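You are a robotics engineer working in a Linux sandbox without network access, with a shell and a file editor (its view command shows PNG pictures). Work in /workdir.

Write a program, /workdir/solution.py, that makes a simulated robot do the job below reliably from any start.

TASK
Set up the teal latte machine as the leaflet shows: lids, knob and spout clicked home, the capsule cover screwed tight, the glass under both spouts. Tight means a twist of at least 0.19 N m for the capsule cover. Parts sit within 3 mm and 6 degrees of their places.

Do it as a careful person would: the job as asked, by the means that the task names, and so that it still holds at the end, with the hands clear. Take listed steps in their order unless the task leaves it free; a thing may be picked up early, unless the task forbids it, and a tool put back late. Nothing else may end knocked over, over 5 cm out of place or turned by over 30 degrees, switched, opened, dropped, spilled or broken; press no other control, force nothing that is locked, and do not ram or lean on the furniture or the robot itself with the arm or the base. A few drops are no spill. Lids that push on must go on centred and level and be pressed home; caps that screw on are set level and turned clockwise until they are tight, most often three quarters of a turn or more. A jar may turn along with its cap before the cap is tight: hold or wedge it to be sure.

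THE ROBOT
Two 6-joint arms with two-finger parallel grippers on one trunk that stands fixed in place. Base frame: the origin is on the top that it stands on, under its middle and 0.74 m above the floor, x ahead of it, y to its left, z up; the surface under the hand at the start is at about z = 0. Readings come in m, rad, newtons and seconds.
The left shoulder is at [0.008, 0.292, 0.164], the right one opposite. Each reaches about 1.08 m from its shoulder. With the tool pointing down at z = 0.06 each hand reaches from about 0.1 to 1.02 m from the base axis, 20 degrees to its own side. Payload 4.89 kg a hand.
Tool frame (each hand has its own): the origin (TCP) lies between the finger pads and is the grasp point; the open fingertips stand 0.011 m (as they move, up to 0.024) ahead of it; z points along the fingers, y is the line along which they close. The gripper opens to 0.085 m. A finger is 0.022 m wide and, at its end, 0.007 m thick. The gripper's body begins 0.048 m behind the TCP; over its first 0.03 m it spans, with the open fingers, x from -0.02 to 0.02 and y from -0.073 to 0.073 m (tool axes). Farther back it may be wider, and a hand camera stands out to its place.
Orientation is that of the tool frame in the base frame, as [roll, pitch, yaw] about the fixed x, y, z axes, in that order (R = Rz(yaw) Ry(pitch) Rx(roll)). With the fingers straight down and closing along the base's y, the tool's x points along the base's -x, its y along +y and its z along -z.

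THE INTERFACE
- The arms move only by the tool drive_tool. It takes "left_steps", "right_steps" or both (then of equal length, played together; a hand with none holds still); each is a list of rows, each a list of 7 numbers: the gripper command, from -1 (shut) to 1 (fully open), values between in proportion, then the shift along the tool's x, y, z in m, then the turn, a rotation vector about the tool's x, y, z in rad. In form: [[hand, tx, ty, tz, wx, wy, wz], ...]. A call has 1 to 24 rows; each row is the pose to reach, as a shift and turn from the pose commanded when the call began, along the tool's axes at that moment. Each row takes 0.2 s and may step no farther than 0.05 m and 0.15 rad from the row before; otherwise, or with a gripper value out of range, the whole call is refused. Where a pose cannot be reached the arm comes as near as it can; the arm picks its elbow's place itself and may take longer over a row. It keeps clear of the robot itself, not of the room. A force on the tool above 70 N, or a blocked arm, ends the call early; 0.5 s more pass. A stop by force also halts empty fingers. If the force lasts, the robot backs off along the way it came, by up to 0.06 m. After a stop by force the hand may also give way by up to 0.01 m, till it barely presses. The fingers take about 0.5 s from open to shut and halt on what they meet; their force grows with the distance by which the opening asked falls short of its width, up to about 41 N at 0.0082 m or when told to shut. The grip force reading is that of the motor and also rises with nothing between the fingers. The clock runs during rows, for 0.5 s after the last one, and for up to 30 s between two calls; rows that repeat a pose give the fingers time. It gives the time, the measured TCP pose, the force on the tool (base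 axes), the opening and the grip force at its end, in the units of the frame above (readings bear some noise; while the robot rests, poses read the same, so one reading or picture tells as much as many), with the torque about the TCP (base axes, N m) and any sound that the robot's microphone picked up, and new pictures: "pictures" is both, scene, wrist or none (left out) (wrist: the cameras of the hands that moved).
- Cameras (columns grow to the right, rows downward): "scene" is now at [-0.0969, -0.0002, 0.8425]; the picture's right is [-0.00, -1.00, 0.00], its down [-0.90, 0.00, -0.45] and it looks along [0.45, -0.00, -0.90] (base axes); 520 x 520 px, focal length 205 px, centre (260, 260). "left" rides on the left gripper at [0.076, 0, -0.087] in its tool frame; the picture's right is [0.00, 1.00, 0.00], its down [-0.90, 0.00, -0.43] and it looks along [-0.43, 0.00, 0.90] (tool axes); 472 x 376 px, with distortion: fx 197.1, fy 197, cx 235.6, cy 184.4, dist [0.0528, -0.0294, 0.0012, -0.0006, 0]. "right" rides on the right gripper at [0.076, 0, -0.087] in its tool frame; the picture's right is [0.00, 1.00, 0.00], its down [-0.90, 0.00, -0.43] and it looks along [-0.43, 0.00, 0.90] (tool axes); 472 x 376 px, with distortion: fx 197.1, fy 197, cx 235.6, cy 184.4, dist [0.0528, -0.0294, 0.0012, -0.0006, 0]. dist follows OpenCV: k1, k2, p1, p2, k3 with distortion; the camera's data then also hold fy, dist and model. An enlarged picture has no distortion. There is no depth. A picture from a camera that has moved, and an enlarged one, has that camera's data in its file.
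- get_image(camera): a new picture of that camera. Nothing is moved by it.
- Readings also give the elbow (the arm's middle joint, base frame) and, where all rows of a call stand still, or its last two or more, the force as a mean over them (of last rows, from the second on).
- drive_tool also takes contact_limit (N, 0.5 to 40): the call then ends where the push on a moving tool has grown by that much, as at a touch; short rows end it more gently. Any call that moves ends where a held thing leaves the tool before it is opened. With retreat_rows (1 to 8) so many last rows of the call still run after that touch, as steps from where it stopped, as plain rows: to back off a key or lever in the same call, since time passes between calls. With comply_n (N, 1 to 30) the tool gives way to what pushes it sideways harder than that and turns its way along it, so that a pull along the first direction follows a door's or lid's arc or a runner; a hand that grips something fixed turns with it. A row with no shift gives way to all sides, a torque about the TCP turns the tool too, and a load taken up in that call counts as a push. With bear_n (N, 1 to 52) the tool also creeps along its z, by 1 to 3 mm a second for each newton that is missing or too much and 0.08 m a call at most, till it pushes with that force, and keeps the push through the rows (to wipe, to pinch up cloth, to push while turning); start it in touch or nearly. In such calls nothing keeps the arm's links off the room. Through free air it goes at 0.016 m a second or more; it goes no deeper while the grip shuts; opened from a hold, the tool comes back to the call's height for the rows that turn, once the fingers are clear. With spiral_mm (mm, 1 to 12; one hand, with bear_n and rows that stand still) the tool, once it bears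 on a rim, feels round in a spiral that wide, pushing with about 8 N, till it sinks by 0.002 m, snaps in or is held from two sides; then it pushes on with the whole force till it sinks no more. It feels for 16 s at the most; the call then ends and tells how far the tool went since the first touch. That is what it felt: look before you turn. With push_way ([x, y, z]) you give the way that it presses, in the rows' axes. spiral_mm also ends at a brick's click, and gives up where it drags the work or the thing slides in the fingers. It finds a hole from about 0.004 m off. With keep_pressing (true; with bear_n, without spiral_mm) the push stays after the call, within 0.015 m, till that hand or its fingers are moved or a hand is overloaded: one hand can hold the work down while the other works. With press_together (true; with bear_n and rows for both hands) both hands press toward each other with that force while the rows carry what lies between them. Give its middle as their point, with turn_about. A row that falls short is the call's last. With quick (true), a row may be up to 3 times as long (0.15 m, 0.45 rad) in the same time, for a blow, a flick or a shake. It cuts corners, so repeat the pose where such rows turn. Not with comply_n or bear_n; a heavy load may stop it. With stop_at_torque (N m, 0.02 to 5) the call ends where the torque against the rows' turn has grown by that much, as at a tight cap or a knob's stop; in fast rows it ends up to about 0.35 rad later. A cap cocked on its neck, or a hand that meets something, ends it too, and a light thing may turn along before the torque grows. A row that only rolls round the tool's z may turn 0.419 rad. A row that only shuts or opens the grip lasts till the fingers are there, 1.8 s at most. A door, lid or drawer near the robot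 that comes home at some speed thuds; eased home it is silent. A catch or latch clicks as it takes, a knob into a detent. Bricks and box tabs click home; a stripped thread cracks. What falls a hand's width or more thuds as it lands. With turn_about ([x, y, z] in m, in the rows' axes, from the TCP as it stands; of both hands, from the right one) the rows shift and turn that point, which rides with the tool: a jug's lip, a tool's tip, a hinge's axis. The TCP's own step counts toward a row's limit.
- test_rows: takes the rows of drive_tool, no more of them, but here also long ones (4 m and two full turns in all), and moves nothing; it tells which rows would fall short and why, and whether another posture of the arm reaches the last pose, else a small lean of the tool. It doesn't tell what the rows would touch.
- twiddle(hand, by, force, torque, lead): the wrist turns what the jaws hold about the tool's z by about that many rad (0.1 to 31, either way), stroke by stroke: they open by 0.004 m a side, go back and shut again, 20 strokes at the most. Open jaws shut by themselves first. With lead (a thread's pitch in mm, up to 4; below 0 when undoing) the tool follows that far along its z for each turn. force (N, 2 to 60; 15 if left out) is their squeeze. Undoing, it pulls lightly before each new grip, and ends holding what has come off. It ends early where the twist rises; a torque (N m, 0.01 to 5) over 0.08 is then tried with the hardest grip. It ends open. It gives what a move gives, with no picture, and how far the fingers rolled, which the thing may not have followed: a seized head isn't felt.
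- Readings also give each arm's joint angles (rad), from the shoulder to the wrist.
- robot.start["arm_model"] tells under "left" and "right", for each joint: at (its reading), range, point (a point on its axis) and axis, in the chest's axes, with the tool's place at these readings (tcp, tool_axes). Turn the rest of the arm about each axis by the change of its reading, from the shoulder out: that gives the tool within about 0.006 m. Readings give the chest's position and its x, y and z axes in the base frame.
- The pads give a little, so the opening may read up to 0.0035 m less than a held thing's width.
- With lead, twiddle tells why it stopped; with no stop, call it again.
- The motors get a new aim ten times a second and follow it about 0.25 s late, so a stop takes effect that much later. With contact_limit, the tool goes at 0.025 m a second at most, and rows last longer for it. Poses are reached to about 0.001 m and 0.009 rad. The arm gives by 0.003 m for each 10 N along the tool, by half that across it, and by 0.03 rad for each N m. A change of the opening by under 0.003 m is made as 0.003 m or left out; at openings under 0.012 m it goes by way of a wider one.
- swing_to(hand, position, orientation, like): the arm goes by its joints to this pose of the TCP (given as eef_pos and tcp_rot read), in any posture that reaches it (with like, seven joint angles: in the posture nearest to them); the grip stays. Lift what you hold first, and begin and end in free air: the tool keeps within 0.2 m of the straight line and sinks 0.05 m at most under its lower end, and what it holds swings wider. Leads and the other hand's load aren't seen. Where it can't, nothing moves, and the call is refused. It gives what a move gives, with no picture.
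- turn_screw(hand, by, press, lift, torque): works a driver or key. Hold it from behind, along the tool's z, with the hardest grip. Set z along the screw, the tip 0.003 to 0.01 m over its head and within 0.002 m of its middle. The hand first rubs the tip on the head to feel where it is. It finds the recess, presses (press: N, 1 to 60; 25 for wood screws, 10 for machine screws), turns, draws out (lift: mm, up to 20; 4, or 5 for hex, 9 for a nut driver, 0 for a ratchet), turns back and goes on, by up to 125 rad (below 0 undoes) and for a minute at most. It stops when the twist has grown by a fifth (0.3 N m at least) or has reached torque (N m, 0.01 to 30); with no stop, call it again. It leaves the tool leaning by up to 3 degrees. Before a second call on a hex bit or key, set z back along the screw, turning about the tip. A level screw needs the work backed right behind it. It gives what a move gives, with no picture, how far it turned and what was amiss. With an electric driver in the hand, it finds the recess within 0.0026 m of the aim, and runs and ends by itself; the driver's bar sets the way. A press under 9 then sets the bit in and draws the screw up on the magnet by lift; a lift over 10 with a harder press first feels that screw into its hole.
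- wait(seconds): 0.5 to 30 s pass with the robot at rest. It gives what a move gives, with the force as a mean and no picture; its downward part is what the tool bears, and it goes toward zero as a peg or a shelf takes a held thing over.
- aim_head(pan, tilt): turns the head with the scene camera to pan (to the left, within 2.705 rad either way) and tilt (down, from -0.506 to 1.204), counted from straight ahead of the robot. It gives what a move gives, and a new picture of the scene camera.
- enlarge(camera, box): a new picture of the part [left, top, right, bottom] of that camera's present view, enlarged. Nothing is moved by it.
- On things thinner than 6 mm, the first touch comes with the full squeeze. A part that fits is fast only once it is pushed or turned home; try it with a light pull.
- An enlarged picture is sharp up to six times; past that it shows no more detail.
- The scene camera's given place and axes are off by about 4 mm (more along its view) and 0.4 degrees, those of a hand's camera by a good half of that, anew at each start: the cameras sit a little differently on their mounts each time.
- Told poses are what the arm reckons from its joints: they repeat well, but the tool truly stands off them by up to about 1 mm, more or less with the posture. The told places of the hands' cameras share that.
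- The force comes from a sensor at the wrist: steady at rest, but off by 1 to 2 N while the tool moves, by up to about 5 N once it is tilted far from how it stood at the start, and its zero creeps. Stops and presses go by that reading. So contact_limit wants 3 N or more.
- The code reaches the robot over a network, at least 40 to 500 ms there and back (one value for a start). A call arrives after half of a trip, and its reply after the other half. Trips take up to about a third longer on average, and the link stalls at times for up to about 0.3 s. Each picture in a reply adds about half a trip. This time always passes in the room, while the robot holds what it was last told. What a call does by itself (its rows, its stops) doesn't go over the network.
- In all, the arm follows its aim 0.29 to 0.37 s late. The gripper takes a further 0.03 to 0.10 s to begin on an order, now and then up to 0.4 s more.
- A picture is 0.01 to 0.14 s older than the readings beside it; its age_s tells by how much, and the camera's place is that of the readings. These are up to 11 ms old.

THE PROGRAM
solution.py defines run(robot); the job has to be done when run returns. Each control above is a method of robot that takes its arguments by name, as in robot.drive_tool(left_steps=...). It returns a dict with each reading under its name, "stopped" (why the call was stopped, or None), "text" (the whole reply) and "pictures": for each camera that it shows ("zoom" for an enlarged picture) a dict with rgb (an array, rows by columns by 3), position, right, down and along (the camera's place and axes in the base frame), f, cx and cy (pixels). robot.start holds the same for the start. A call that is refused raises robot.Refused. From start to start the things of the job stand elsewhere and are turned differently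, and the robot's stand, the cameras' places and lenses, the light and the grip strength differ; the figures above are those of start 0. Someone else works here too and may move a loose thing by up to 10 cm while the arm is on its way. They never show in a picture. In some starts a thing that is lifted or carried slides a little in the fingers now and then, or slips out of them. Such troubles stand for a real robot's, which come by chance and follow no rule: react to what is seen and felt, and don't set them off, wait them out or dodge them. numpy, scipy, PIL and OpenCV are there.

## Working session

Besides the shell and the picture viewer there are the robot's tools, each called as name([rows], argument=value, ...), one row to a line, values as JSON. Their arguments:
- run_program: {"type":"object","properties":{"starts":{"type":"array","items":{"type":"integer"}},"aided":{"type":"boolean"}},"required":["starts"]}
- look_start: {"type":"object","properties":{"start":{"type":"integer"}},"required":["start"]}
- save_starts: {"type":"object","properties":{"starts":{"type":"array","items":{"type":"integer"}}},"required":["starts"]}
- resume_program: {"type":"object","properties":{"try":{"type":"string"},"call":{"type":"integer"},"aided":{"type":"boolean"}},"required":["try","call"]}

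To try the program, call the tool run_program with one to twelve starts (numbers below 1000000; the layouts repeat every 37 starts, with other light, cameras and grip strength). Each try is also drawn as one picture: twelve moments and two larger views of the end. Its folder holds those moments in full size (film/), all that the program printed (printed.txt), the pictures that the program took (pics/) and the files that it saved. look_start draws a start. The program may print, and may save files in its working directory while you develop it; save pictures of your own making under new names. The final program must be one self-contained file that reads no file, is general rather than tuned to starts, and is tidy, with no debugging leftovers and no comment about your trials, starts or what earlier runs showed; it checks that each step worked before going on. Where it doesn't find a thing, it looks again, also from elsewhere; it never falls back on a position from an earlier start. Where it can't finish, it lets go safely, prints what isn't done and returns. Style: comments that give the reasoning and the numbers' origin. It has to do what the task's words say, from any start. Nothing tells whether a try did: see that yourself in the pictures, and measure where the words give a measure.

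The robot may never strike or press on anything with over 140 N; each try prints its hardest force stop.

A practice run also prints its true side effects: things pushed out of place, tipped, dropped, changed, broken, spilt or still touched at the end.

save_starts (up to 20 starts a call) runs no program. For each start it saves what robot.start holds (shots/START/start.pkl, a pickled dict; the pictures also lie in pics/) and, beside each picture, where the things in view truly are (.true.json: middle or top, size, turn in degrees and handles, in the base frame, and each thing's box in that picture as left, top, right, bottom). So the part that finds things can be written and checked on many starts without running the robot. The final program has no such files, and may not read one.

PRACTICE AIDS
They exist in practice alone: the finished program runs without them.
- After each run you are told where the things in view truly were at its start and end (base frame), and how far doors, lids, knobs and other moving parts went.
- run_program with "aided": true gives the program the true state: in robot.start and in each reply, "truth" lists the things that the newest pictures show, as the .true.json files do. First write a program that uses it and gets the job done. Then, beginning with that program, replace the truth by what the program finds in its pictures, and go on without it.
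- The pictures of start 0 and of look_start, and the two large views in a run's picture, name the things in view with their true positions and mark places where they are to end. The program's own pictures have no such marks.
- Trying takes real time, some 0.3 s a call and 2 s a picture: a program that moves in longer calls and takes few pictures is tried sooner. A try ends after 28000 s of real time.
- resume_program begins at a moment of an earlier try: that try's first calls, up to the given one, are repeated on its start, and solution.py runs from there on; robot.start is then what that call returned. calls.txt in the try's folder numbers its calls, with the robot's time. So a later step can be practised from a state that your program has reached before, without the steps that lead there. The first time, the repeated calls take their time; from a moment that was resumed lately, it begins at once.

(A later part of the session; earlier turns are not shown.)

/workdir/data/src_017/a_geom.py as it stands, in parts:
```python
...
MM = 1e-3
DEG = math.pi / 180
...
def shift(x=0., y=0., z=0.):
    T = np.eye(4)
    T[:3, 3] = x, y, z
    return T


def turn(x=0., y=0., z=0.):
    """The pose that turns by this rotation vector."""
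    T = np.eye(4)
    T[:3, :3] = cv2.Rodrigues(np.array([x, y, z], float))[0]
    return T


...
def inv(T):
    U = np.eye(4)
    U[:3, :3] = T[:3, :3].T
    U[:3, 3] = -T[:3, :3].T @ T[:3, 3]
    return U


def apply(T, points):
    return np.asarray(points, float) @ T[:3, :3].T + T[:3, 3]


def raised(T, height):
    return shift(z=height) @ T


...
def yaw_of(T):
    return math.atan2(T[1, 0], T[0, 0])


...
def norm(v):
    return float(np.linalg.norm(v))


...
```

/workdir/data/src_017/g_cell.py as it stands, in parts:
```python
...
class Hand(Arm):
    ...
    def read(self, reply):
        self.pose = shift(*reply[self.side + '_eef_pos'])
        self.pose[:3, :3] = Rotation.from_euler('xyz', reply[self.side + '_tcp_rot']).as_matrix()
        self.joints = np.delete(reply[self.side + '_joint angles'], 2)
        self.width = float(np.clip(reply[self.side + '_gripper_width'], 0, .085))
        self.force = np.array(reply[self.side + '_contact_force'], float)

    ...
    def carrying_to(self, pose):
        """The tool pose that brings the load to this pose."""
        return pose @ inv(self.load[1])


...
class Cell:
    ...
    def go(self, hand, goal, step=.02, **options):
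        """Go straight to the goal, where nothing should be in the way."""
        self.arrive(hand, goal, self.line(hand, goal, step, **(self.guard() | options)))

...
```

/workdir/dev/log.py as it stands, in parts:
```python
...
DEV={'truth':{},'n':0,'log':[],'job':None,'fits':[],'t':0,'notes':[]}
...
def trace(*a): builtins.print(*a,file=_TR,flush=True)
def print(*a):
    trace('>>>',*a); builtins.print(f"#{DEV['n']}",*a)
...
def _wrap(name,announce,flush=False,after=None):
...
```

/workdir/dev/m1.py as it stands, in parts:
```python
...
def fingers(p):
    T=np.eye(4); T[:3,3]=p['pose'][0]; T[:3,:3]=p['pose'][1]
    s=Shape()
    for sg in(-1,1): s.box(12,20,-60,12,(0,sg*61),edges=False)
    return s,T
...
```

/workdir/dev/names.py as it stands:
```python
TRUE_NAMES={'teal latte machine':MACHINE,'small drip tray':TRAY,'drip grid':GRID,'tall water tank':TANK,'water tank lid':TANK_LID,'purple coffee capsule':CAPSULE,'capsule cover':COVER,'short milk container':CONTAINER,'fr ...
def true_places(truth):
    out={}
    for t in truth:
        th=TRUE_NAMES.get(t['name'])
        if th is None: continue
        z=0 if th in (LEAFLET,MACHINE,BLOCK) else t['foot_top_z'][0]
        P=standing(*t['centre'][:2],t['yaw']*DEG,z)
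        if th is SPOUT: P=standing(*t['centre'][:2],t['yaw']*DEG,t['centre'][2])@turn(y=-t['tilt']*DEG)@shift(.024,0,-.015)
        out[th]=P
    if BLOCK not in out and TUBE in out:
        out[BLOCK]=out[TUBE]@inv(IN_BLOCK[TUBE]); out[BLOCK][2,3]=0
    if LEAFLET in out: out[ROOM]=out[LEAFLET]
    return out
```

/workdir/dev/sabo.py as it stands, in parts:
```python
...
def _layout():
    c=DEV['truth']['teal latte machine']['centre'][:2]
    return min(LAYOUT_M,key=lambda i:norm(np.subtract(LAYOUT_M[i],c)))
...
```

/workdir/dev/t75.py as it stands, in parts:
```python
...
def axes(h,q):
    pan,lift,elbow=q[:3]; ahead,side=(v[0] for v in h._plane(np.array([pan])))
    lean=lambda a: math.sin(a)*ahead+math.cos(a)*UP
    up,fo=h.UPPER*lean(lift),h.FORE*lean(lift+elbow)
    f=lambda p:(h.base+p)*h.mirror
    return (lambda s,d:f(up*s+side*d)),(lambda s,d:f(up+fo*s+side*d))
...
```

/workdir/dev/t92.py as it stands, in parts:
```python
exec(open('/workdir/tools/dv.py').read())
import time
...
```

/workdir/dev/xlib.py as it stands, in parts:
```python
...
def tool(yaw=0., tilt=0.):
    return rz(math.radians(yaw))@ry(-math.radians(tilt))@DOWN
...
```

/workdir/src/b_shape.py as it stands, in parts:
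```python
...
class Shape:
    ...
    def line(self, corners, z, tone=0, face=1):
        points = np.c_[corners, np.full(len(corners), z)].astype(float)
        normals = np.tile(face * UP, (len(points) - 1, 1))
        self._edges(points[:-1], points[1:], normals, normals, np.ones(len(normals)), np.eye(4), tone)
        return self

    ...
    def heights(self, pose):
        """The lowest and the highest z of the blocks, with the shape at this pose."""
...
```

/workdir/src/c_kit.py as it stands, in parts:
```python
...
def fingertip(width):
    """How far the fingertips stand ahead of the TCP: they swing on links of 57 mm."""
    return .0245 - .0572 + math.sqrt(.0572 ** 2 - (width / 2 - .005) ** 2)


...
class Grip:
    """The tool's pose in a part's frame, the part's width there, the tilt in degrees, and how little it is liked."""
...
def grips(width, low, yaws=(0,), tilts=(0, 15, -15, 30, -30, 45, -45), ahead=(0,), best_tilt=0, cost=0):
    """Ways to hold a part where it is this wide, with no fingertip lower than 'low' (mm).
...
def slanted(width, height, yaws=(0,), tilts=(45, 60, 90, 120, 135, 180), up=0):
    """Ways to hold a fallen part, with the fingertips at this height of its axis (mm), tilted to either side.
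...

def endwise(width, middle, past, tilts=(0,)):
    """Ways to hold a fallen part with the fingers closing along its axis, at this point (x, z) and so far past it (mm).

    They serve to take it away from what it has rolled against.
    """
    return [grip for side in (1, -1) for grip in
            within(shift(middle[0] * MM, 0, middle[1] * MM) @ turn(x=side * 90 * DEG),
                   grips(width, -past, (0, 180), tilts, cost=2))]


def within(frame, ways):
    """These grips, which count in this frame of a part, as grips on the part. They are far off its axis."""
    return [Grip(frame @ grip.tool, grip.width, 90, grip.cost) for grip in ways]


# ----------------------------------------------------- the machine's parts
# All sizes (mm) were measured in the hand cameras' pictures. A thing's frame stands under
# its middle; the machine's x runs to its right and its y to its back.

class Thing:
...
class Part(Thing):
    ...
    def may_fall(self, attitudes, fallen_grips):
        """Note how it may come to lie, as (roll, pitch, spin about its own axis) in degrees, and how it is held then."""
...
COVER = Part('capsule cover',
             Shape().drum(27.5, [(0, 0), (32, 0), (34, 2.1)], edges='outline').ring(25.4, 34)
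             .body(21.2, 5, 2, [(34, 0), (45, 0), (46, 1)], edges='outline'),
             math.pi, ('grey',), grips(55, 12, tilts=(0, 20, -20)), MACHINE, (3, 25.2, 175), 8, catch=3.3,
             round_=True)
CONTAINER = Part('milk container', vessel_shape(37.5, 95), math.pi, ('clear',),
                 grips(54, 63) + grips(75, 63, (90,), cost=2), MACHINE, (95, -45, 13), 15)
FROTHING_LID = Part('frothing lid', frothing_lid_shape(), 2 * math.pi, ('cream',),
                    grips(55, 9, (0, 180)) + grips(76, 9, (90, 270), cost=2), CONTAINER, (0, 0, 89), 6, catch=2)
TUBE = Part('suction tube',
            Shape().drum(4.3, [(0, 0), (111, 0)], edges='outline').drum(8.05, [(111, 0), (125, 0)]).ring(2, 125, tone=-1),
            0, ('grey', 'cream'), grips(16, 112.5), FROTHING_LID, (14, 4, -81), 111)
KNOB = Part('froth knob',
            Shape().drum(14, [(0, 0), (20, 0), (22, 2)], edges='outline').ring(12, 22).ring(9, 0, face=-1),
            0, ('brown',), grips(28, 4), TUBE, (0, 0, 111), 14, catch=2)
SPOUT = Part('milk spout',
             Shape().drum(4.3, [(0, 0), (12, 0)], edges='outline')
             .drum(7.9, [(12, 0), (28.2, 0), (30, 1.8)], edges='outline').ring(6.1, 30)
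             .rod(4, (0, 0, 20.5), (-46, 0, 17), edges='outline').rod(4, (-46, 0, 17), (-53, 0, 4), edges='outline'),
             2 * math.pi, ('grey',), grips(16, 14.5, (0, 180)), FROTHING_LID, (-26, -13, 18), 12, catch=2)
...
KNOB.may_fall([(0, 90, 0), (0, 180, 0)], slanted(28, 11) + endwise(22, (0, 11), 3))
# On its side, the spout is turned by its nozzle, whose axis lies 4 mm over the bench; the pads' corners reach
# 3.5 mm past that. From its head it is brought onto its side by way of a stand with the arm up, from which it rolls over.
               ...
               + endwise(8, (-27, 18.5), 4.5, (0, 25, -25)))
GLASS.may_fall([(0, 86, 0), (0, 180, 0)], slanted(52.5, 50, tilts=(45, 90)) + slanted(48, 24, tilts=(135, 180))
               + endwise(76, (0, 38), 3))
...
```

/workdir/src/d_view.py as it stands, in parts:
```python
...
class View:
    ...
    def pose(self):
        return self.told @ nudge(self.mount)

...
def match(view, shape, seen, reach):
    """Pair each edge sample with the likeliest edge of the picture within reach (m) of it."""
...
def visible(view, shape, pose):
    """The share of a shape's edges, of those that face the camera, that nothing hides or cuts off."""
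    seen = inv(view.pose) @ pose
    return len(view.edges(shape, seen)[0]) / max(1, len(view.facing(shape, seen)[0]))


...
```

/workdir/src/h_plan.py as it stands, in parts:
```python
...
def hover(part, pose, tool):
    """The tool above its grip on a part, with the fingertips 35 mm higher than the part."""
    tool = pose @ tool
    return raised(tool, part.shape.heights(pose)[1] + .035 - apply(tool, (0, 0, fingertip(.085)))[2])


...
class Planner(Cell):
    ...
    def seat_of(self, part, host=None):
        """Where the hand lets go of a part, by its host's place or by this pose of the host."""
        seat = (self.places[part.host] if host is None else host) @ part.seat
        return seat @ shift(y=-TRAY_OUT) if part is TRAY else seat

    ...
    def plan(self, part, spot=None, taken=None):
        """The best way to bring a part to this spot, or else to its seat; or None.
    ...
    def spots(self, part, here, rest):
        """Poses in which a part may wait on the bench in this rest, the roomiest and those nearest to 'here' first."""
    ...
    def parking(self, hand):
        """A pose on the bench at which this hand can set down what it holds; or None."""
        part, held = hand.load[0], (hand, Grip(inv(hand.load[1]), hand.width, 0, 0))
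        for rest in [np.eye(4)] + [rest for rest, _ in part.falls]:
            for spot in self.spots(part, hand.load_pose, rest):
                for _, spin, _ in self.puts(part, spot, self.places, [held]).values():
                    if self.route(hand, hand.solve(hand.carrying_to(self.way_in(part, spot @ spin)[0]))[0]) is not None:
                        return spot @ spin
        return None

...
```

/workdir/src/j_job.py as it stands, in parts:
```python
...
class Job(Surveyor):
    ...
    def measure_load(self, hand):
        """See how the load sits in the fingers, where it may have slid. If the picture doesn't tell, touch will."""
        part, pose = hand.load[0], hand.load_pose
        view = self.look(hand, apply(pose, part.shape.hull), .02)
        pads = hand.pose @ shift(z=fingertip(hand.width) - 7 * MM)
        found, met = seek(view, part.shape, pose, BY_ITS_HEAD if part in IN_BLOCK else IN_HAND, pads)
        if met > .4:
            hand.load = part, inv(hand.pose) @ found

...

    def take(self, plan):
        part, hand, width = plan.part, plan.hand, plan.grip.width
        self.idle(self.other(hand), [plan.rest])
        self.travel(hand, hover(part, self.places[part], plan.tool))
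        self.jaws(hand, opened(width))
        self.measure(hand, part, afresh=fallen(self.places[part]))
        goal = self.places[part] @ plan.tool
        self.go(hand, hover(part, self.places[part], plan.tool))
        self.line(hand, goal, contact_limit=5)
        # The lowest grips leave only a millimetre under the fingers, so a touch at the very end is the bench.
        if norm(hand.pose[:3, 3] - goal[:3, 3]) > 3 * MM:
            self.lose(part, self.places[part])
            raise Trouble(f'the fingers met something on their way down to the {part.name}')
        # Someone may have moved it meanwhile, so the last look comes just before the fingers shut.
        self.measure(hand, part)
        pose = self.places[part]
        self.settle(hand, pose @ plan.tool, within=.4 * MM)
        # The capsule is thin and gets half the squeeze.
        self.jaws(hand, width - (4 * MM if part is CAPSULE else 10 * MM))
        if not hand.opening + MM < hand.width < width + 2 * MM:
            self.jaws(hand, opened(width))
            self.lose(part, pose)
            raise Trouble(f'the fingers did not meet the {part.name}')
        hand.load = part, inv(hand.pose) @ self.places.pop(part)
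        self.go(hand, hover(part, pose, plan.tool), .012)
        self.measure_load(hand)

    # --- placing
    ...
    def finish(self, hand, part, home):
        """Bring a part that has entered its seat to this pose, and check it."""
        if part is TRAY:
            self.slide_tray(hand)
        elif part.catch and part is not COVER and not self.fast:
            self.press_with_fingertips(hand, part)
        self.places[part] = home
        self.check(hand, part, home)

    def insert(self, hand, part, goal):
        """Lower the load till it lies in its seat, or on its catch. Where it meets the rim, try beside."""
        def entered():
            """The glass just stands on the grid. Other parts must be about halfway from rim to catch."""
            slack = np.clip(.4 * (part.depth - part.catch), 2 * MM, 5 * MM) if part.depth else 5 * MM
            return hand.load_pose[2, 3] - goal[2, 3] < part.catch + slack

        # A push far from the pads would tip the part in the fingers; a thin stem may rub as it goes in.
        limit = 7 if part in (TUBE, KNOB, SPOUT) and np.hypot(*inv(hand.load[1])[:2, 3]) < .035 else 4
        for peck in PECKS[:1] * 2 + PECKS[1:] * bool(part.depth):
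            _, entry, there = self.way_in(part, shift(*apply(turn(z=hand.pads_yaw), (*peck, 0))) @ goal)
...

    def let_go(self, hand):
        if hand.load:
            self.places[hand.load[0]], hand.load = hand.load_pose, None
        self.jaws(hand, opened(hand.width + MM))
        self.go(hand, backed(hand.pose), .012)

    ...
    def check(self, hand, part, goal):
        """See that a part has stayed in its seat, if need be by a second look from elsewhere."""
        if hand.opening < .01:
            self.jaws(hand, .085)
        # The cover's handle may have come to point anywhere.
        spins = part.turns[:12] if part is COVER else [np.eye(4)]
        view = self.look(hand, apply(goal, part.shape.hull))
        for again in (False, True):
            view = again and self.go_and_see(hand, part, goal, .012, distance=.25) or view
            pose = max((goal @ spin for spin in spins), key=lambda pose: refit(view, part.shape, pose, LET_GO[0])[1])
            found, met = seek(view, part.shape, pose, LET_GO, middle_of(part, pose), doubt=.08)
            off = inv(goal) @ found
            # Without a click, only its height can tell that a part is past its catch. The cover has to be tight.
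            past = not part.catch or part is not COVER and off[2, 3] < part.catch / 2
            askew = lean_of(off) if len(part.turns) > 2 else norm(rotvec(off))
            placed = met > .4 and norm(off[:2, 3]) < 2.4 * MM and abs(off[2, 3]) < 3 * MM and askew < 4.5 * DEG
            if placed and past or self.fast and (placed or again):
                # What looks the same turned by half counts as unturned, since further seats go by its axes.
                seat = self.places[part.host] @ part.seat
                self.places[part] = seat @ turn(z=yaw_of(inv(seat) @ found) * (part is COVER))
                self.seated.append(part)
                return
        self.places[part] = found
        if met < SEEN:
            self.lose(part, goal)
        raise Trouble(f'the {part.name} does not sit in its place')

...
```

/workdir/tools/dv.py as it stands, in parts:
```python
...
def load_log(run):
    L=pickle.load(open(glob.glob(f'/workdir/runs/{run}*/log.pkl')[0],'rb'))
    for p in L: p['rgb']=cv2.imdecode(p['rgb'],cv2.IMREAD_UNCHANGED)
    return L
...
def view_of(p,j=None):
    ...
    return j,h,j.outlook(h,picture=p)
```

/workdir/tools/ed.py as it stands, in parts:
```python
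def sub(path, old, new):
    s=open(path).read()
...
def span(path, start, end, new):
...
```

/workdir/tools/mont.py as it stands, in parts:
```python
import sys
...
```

View /workdir/pics/m.png

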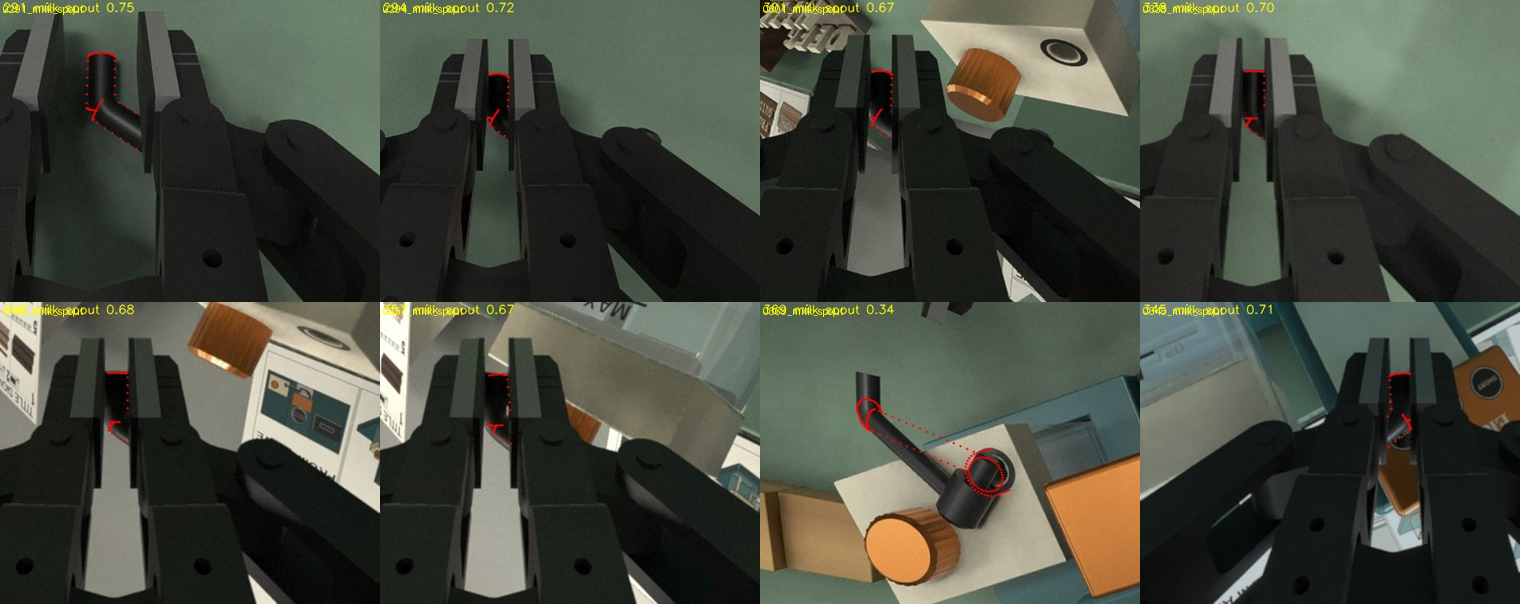

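```bash
cd /workdir && for r in 012 013 014 015 016 017 018 019; do echo -n "$r: "; grep -h "^final milk spout" runs/${r}_*/trace.txt 2>/dev/null | awk '{printf "%s ", $NF}'; echo; done; python3 - <<'EOF'
import glob,re,collections,numpy as np
D=collections.defaultdict(list)
for f in glob.glob('/workdir/runs/017_*/trace.txt'):
    for l in open(f):
        m=re.match(r'final (.*?) \[(.*)\] (\S+)',l)
        if m: D[m[1]].append([*map(float,m[2].split()),float(m[3])])
for k,v in D.items():
    v=np.array(v); print(f'{k:15s} max|d| {np.linalg.norm(v[:,:3],axis=1).max():.1f} mean',v.mean(0).round(1),'max yaw',np.abs(v[:,3]).max())
EOF
python3 tools/mont.py 4 380 $(ls runs/018_start222/fits/0{284,288,299}_*spout* runs/018_start224/fits/0314*spout*)
```

```text
012: 15.0 -8.0 4.0 
013: 15.0 5.0 7.0 -27.0 -8.0 16.0 9.0 1.0 4.0 -16.0 -30.0 -4.0 
014: 5.0 0.0 -1.0 1.0 0.0 0.0 0.0 -6.0 4.0 1.0 1.0 1.0 
015: 16.0 5.0 -28.0 0.0 
016: -1.0 5.0 22.0 0.0 -8.0 16.0 9.0 -1.0 -38.0 -16.0 1.0 1.0 
017: 0.0 0.0 1.0 1.0 -1.0 0.0 1.0 1.0 -1.0 0.0 0.0 1.0 
018: -4.0 0.0 -1.0 30.0 0.0 3.0 
019: -1.0 123.0 1.0 -5.0 18.0 
drip tray       max|d| 1.4 mean [-0.1 -0.4  0.   0. ] max yaw 1.0
drip grid       max|d| 2.2 mean [-0.2 -0.9  0.   0. ] max yaw 1.0
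water tank      max|d| 1.9 mean [ 0.6 -0.2 -1.   0.1] max yaw 1.0
tank lid        max|d| 1.9 mean [ 0.6 -0.2 -1.   0.1] max yaw 1.0
capsule         max|d| 1.2 mean [-0.  -0.2  0.   0. ] max yaw 0.0
capsule cover   max|d| 1.2 mean [-0.  -0.2  0.   0. ] max yaw 0.0
milk container  max|d| 1.9 mean [-0.5  0.6 -1.  -0.1] max yaw 1.0
frothing lid    max|d| 1.9 mean [-0.5  0.6 -1.  -0.2] max yaw 1.0
suction tube    max|d| 2.2 mean [-0.6  0.7 -1.   0. ] max yaw 0.0
froth knob      max|d| 1.9 mean [-0.5  0.6 -1.   0. ] max yaw 0.0
milk spout      max|d| 2.0 mean [-0.6  0.8 -1.   0.2] max yaw 1.0
glass           max|d| 2.1 mean [-0.3 -0.5  0.   0. ] max yaw 0.0
```

View /workdir/pics/m.png

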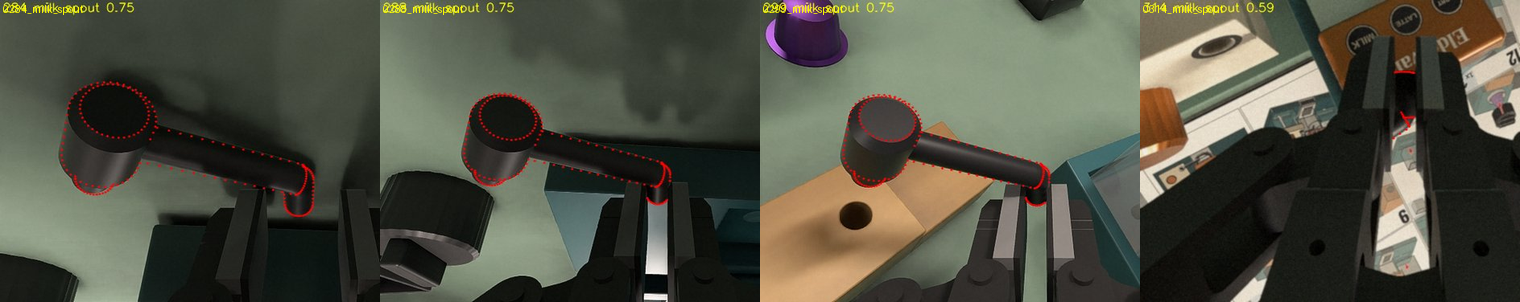

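```bash
cd /workdir && for d in runs/014_* runs/016_*; do l=$(grep "^final milk spout" $d/trace.txt); echo "$d $l | $(tail -3 $d/printed.txt | tr '\n' ' ' | cut -c1-110)"; done; sed -n '/== SPILL/,$p' runs/018_start222/trace.txt | sed -n '/== put/,$p' | grep -v "review\|^final" | cut -c1-170 | head -24
```

```text
runs/014_start74 final milk spout [-0.79  0.04 -1.  ] 5.0 | #796 The latte machine is set up. off: ['milk spout 1.3 mm 5 deg'] calls 797 time 1626 cpu 115 
runs/014_start75 final milk spout [ 0.01  0.78 -1.  ] 0.0 | #445 The latte machine is set up. off: [] calls 446 time 781 cpu 67 
runs/014_start76 final milk spout [-1.    0.34 -1.  ] -1.0 | #443 The latte machine is set up. off: [] calls 444 time 902 cpu 69 
runs/014_start77 final milk spout [ 0.08  0.7  -1.  ] 1.0 | #415 The latte machine is set up. off: [] calls 416 time 846 cpu 70 
runs/014_start78 final milk spout [-1.  1. -1.] 0.0 | #510 The latte machine is set up. off: [] calls 511 time 965 cpu 94 
runs/014_start79 final milk spout [-0.94  0.62 -1.  ] 0.0 | #419 The latte machine is set up. off: [] calls 420 time 815 cpu 66 
runs/014_start80 final milk spout [-1.  1. -1.] 0.0 | #449 The latte machine is set up. off: [] calls 450 time 855 cpu 78 
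runs/014_start81 final milk spout [151.88 -26.49 -95.72] -6.0 | #496 Not fitted: suction tube, froth knob, milk spout, glass. off: 5 calls 497 time 974 cpu 94 
runs/014_start82 final milk spout [183.06 -48.27 -95.72] 4.0 | #2182 Not fitted: froth knob, milk spout, glass. off: 4 calls 2183 time 3364 cpu 217 
runs/014_start83 final milk spout [-1.    1.42 -1.  ] 1.0 | #506 The latte machine is set up. off: [] calls 507 time 860 cpu 73 
runs/014_start84 final milk spout [-1.    1.18 -1.  ] 1.0 | #496 The latte machine is set up. off: ['glass 3.0 mm -0 deg'] calls 497 time 862 cpu 76 
runs/014_start85 final milk spout [-0.   -0.02 -1.  ] 1.0 | #466 The latte machine is set up. off: [] calls 467 time 847 cpu 76 
runs/016_start148 final milk spout [-0.92  0.52 -1.  ] -1.0 | #386 Not fitted: [] off: 7 calls 387 time 715 cpu 84 
runs/016_start149 final milk spout [168.67   3.87 -95.72] 5.0 | #481 Not fitted: [] off: 10 calls 482 time 1381 cpu 133 
runs/016_start150 final milk spout [129.69 134.85 -90.  ] 22.0 | #509 Not fitted: ['milk spout'] off: 10 calls 510 time 1023 cpu 153 
runs/016_start151 final milk spout [ 181.94 -163.96  -90.  ] 0.0 | #1162 Not fitted: ['milk spout'] off: 8 calls 1163 time 1802 cpu 253 
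runs/016_start152 final milk spout [175.51 -53.44 -95.72] -8.0 | #316 Not fitted: [] off: 10 calls 317 time 623 cpu 98 
runs/016_start153 final milk spout [247.82   0.4  -95.72] 16.0 | #687 Not fitted: ['drip tray', 'drip grid', 'glass'] off: 12 calls 688 time 1199 cpu 154 
runs/016_start154 final milk spout [189.45 -36.13 -95.72] 9.0 | #366 Not fitted: [] off: 9 calls 367 time 578 cpu 118 
runs/016_start155 final milk spout [147.69 -62.2  -95.72] -1.0 | #709 Not fitted: ['drip grid', 'glass'] off: 11 calls 710 time 1902 cpu 205 
runs/016_start156 final milk spout [311.14 252.03 -90.  ] -38.0 | #442 Not fitted: ['milk spout'] off: 8 calls 443 time 820 cpu 201 
runs/016_start157 final milk spout [ 126.79 -109.82  -95.72] -16.0 | #763 Not fitted: ['drip tray'] off: 10 calls 764 time 1225 cpu 480 
runs/016_start158 final milk spout [ 0.   1.2 -1. ] 1.0 | #471 Not fitted: [] off: [] calls 472 time 890 cpu 95 
runs/016_start159 final milk spout [ 0.05  0.98 -1.  ] 1.0 | #957 Not fitted: [] off: [] calls 958 time 2026 cpu 368 
#338 t=588 == put milk spout [right cost 1.8 tilt 0 w 16]
    #341 measure_load milk spout met 0.82 moved [0.07 0.05 0.04] [-0.01  0.02  0.09] vs truth [-0.3  -1.55  1.53] 0.1
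    #342 whole met 0.81 x [ 0.62  0.21 -0.84  0.07  0.12  0.02]
    #342 measure_seat frothing lid met 0.94 moved [-0.02 -0.01  0.  ] [ 0.    0.   -0.05] vs truth [ 0.19 -0.53  0.18] -0.1
    #348 t=614 drive_tool right p=[ 311.2 -125.5  161.6] F=[0.  0.  1.8] M=[ 0.02 -0.05  0.  ] w=16.0 ff=42.0 stopped in row 13 (right hand): TOUCH
    milk spout: load - goal [-0.16  0.4   3.12] F=[0.  0.  1.8]
    #349 t=616 drive_tool right p=[ 311.5 -125.4  161.5] F=[-0.7 -0.9  8.8] M=[0.04 0.04 0.  ] w=16.0 ff=42.1 
    #350 t=618 drive_tool right p=[ 311.7 -125.1  161.3] F=[-2.4 -2.2 16.8] M=[0.06 0.01 0.  ] w=16.0 ff=41.6 
    #351 t=620 drive_tool right p=[ 311.5 -125.   161.2] F=[-1.6 -2.1 24. ] M=[-0.05  0.15  0.  ] w=16.0 ff=41.8 
    #352 t=622 drive_tool right p=[ 311.6 -125.3  161.6] F=[-0.2 -0.7  4. ] M=[-0.01  0.04  0.  ] w=16.0 ff=42.3 
#354 t=626 == finish right milk spout 
#354 t=626 == press_with_fingertips right milk spout
    #358 t=634 drive_tool right p=[ 311.  -126.   174.3] F=[0.4 0.1 1.4] M=[-0.08  0.05 -0.01] w=0.0 ff=38.9 stopped in row 8 (right hand): TOUCH
    #359 t=636 drive_tool right p=[ 311.1 -125.8  174. ] F=[-0.5 -0.7  8.9] M=[-0.09  0.06  0.  ] w=0.0 ff=37.9 
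    #360 t=638 drive_tool right p=[ 311.4 -125.5  173.9] F=[-1.9 -1.6 16.2] M=[-0.07  0.08  0.  ] w=0.0 ff=38.3 
    #361 t=639 drive_tool right p=[ 311.2 -125.6  173.6] F=[-1.6 -1.7 23.8] M=[-0.07  0.14  0.  ] w=0.0 ff=37.9 
    #362 t=641 drive_tool right p=[ 310.9 -125.4  172.7] F=[-3.1 -2.4 26.8] M=[-0.11  0.14  0.  ] w=0.0 ff=38.7 heard: snap
    #363 t=644 drive_tool right p=[ 310.8 -125.7  173.1] F=[-0.2 -0.8  3.8] M=[-0.04  0.05  0.  ] w=0.0 ff=38.2 
#366 t=647 == go_and_see right milk spout  
    #368 check milk spout met 0.85 moved [-1.64  1.32  1.01] [-4.46  1.75 -4.26] vs truth [-2.22  0.39  1.22] -0.4
    #368 check milk spout met 0.91 moved [0.75 0.85 1.1 ] [ 0.97 -1.01 -3.82] vs truth [ 0.17 -0.08  1.31] 0.1
#368 t=654 == wind_up
#368 t=654 == back_off
#368 t=654 == back_off
```

```bash
cd /workdir && cat > dev/t94.py <<'EOF'
exec(open('/workdir/tools/dv.py').read())
import collections
D=collections.defaultdict(list)
for run in ['017_start185','017_start186','017_start187','017_start190','017_start193','019_start225','019_start231','019_start229','018_start222']:
    for p in load_log(run):
        if p['stage']=='measure_load':
            j,h,v=view_of(p)
            D[h.load[0].name+(' nozzle' if h.width<.011 and h.load[0] is SPOUT else '')].append(round(visible(v,h.load[0].shape,h.load_pose),2))
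for k,v in D.items(): print(k,sorted(v)[:6],max(v), sorted(v) if 'nozzle' in k else '')
for k in (0,1):
    rest=SPOUT.falls[k][0]
    for g in SPOUT.fallen_grips[:24]:
        T=rest@g.tool
        if T[2,2]<-.3 and abs(T[2,1])<.1: print(k,SPOUT.fallen_grips.index(g),'camera z',round(apply(T,(.076,0,-.087))[2]*1e3),'tool x along part z',round(g.tool[2,0],2))
EOF
python3 dev/t94.py; sed -n '/== take milk spout/,$p' runs/014_start74/trace.txt | grep -v "review\|^final\|^       " | grep "spout\|snap" | cut -c1-160 | tail -12
```

```text
drip tray [0.92, 0.93, 0.93, 0.93, 0.93, 0.94] 0.97 
drip grid [0.88, 0.89, 0.94, 0.94, 0.94, 0.95] 0.95 
water tank [0.8, 0.8, 0.83, 0.86, 0.9, 0.9] 0.95 
tank lid [0.63, 0.63, 0.63, 0.63, 0.63, 0.63] 0.69 
capsule [0.73, 0.73, 0.74, 0.74, 0.75, 0.75] 0.78 
capsule cover [0.94, 0.94, 0.94, 0.94, 0.94, 0.94] 0.96 
milk container [0.84, 0.85, 0.88, 0.89, 0.89, 0.89] 0.94 
frothing lid [0.93, 0.95, 0.95, 0.95, 0.95, 0.95] 0.97 
suction tube [0.7, 0.84, 0.88, 0.88, 0.88, 0.88] 0.92 
froth knob [0.76, 0.76, 0.78, 0.78, 0.78, 0.79] 0.86 
milk spout [0.78, 0.81, 0.88, 0.88, 0.88, 0.88] 0.94 
glass [0.98, 0.98, 1.0, 1.0, 1.0, 1.0] 1.0 
milk spout nozzle [0.21, 0.21, 0.22, 0.22, 0.22, 0.23] 0.94 [0.21, 0.21, 0.22, 0.22, 0.22, 0.23, 0.23, 0.23, 0.24, 0.24, 0.24, 0.24, 0.27, 0.28, 0.28, 0.41, 0.42, 0.94, 0.94]
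0 0 camera z 18 tool x along part z 0.54
0 5 camera z 138 tool x along part z -0.54
0 8 camera z 38 tool x along part z 0.65
0 13 camera z 141 tool x along part z -0.65
0 17 camera z 65 tool x along part z 0.76
0 20 camera z 141 tool x along part z -0.76
1 3 camera z 138 tool x along part z -0.54
1 6 camera z 18 tool x along part z 0.54
1 11 camera z 141 tool x along part z -0.65
1 14 camera z 38 tool x along part z 0.65
1 18 camera z 141 tool x along part z -0.76
1 23 camera z 65 tool x along part z 0.76
#698 t=1394 == put milk spout [left cost 2.9 tilt 0 w 16]
    #700 measure_load milk spout met 0.47 moved [ 0.27 -2.09 -2.09] [ 0.03  0.58 -0.12] vs truth [ 0.23 -0.54 -3.05] -5.3
    #708 measure_load milk spout met 0.50 moved [ 0.12 -0.03  0.03] [ 0.03  0.01 -0.14] vs truth [ 0.9  -0.93 -3.28] -5.6
    #713 measure_load milk spout met 0.47 moved [-0.04  0.    0.01] [ 0.    0.01 -0.01] vs truth [ 0.78 -1.53 -3.27] -5.2
    #721 measure_load milk spout met 0.49 moved [ 0.   -0.   -0.01] [ 0.    0.01 -0.01] vs truth [ 0.55 -1.45 -3.67] -5.1
    #729 measure_load milk spout met 0.48 moved [-0.01  0.02  0.02] [0.   0.01 0.01] vs truth [ 0.95 -1.4  -3.16] -5.1
    #737 measure_load milk spout met 0.50 moved [-0.01  0.02  0.01] [0.   0.01 0.02] vs truth [ 0.41 -1.18 -3.24] -6.1
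    #743 measure_load milk spout met 0.47 moved [ 0. -0.  0.] [-0.01  0.01  0.04] vs truth [ 0.72 -0.88 -3.22] -5.5
    milk spout: load - goal [-0.66 -0.93 -1.77] F=[-0.4  0.   1.2]
    #753 t=1485 drive_tool left p=[ 311.7 -122.5  157.3] F=[-3.  -0.6 19.1] M=[-0.06  0.    0.01] w=16.0 ff=37.2 heard: snap | stops so far: 1, the hardest at 7
#756 t=1492 == finish left milk spout 
    #757 check milk spout met 0.50 moved [-0.25 -0.79  0.05] [-0.08  0.3  -0.12] vs truth [0.5  1.18 0.51] -5.3
```

```bash
cd /workdir && python3 - <<'EOF'
import sys; sys.path.insert(0,'tools')
from ed import *
span('src/c_kit.py','def endwise(','\n\n\n# ----------------------------------------------------- the machine','''def endwise(width, middle, past, tilts=(0,)):
    """Ways to hold a fallen part with the fingers closing along its axis, at this point (x, z) and so far past it.

    They serve to take it away from what it has rolled against.
    """
    frame = shift(middle[0] * MM, 0, middle[1] * MM)
    return [Grip(frame @ turn(x=side * 90 * DEG) @ grip.tool, grip.width, 90, grip.cost)
            for side in (1, -1) for grip in grips(width, -past, (0, 180), tilts, cost=2)]


def by_the_nozzle():
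    """Ways to hold the spout that lies on its side: by its nozzle, whose axis is 4 mm over the bench.

    The pads' corners reach 3.5 mm past that axis. They close level, though the spout slopes by 4 degrees.
    Unless the camera is on the side of the spout's top, a finger hides its head.
    """
    nozzle = shift(-.053, 0, .004) @ turn(y=28.3 * DEG)
    return [Grip(nozzle @ grip.tool, grip.width, 90, grip.cost + 4 * (grip.tool[2, 0] < 0)) for tilt in (36, 45, 52, 58)
            for grip in slanted(8, 0, (86, 94, 266, 274), (tilt,), up=11 - 3.5 / math.cos(tilt * DEG))]''')
span('src/c_kit.py','# On its side, the spout is turned','GLASS.may_fall','''# From its head the spout is brought onto its side, by way of a stand with the arm up from which it rolls over.
SPOUT.may_fall([(90, 0, 4.3), (-90, 0, -4.3), (0, 98, 0), (0, 192, 0)],
               by_the_nozzle() + slanted(15.8, 21, tilts=(45, 140, 180)) + endwise(30, (0, 15), 5, (0, 25, -25))
               + endwise(8, (-27, 18.5), 4.5, (0, 25, -25)))
''')
sub('src/j_job.py','''        if met > .4:
            hand.load''','''        if met > .4 and visible(view, part.shape, pose) > .5:
            hand.load''')
sub('src/j_job.py','''    def take(self, plan):
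        part, hand''','''    def grasp(self, plan):
        part, hand''')
sub('src/j_job.py','''        self.go(hand, hover(part, pose, plan.tool), .012)
        self.measure_load(hand)
''','''
    def take(self, plan):
        self.grasp(plan)
        self.go(plan.hand, hover(plan.part, plan.hand.load_pose, plan.tool), .012)
        self.measure_load(plan.hand)
''')
sub('src/j_job.py','''        self.places[part] = home
        self.check(hand, part, home)
''','''        self.places[part] = home
        found = self.check(hand, part, home)
        # The spout's socket is round, so it may turn as it is let go or pressed. It has to be within 6 degrees.
        for _ in range(2 * (part is SPOUT)):
            self.places[part] = found
            if abs(yaw_of(inv(home) @ found)) > 2.5 * DEG and (plan := self.plan(part)):
                self.straighten(plan)
                found = self.check(plan.hand, part, home)
        # What looks the same turned by half counts as unturned, since further seats go by its axes.
        seat = self.places[part.host] @ part.seat
        self.places[part] = seat @ turn(z=yaw_of(inv(seat) @ found) * (part is COVER))
        self.seated.append(part)
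''')
sub('src/j_job.py','''                # What looks the same turned by half counts as unturned, since further seats go by its axes.
                seat = self.places[part.host] @ part.seat
                self.places[part] = seat @ turn(z=yaw_of(inv(seat) @ found) * (part is COVER))
                self.seated.append(part)
                return
''','''                return found
''')
sub('src/j_job.py','''        """See that a part has stayed in its seat, if need be by a second look from elsewhere."""''','''        """See that a part has stayed in its seat, if need be by a second look from elsewhere. Gives its pose."""''')
sub('src/j_job.py','''    def let_go(self, hand):
''','''    def straighten(self, plan):
        """Turn a part in its socket till it points the right way."""
        self.grasp(plan)
        hand = plan.hand
        try:
            yaw = yaw_of(inv(hand.load_pose) @ self.seat_of(plan.part))
            self.line(hand, hand.carrying_to(hand.load_pose @ turn(z=yaw)), stop_at_torque=.2)
        finally:
            self.let_go(hand)

    def let_go(self, hand):
''')
sub('src/h_plan.py','''        for rest in [np.eye(4)] + [rest for rest, _ in part.falls]:
            for spot in self.spots(part, hand.load_pose, rest):''','''        # If it fits none of its rests, it is let down as it hangs from upright fingers.
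        hanging = turn(y=math.pi) @ hand.load[1]
        hanging = raised(hanging, max(-part.shape.heights(hanging)[0], fingertip(hand.width)))
        for rest in [np.eye(4), *(rest for rest, _ in part.falls), hanging]:
            for spot in self.spots(part, hand.load_pose, rest):''')
EOF
cat > dev/cases2.py <<'EOF'
MILK=[CONTAINER,FROTHING_LID,TUBE,KNOB,SPOUT]
CASES={i:(MILK,{SPOUT:60} if i%2 else {}) for i in range(12)}
_ins=Job.insert
def _off_insert(self,hand,part,goal):
    if part is SPOUT and not _layout()%2:
        trace('OFFSET'); goal=goal@turn(z=(6 if _layout()%4 else -8)*DEG)
    return _ins(self,hand,part,goal)
Job.insert=_off_insert
_wrap('straighten',True)
_st=Job.straighten
def _st2(self,plan):
    DEV['all']=True
    try: _st(self,plan)
    finally: DEV['all']=False
Job.straighten=_st2
EOF
python3 tools/build.py names log sabo cases2; python3 dev/t50.py 4 spout | head -2
```

```text
built 2586 lines
milk spout     fall 0 lean 90: 0>seat(28mm 1s) 90>0>seat(20mm 3s) 90>0>seat(12mm 3s) NONE(7mm 1s)
milk spout     fall 1 lean 90: 90>seat(12mm 2s) seat(35mm 2s) 90>seat(13mm 2s) NONE(6mm 23s)Traceback (most recent call last):
  File "/workdir/dev/t50.py", line 31, in <module>
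    print(f'{part.name:14s} fall {k} lean {lean_of(rest)/DEG:.0f}:',*res,flush=True)
    ~~~~~^^^^^^^^^^^^^^^^^^^^^^^^^^^^^^^^^^^^^^^^^^^^^^^^^^^^^^^^^^^^^^^^^^^^^^^^^^^
BrokenPipeError: [Errno 32] Broken pipe
Exception ignored on flushing sys.stdout:
BrokenPipeError: [Errno 32] Broken pipe
```

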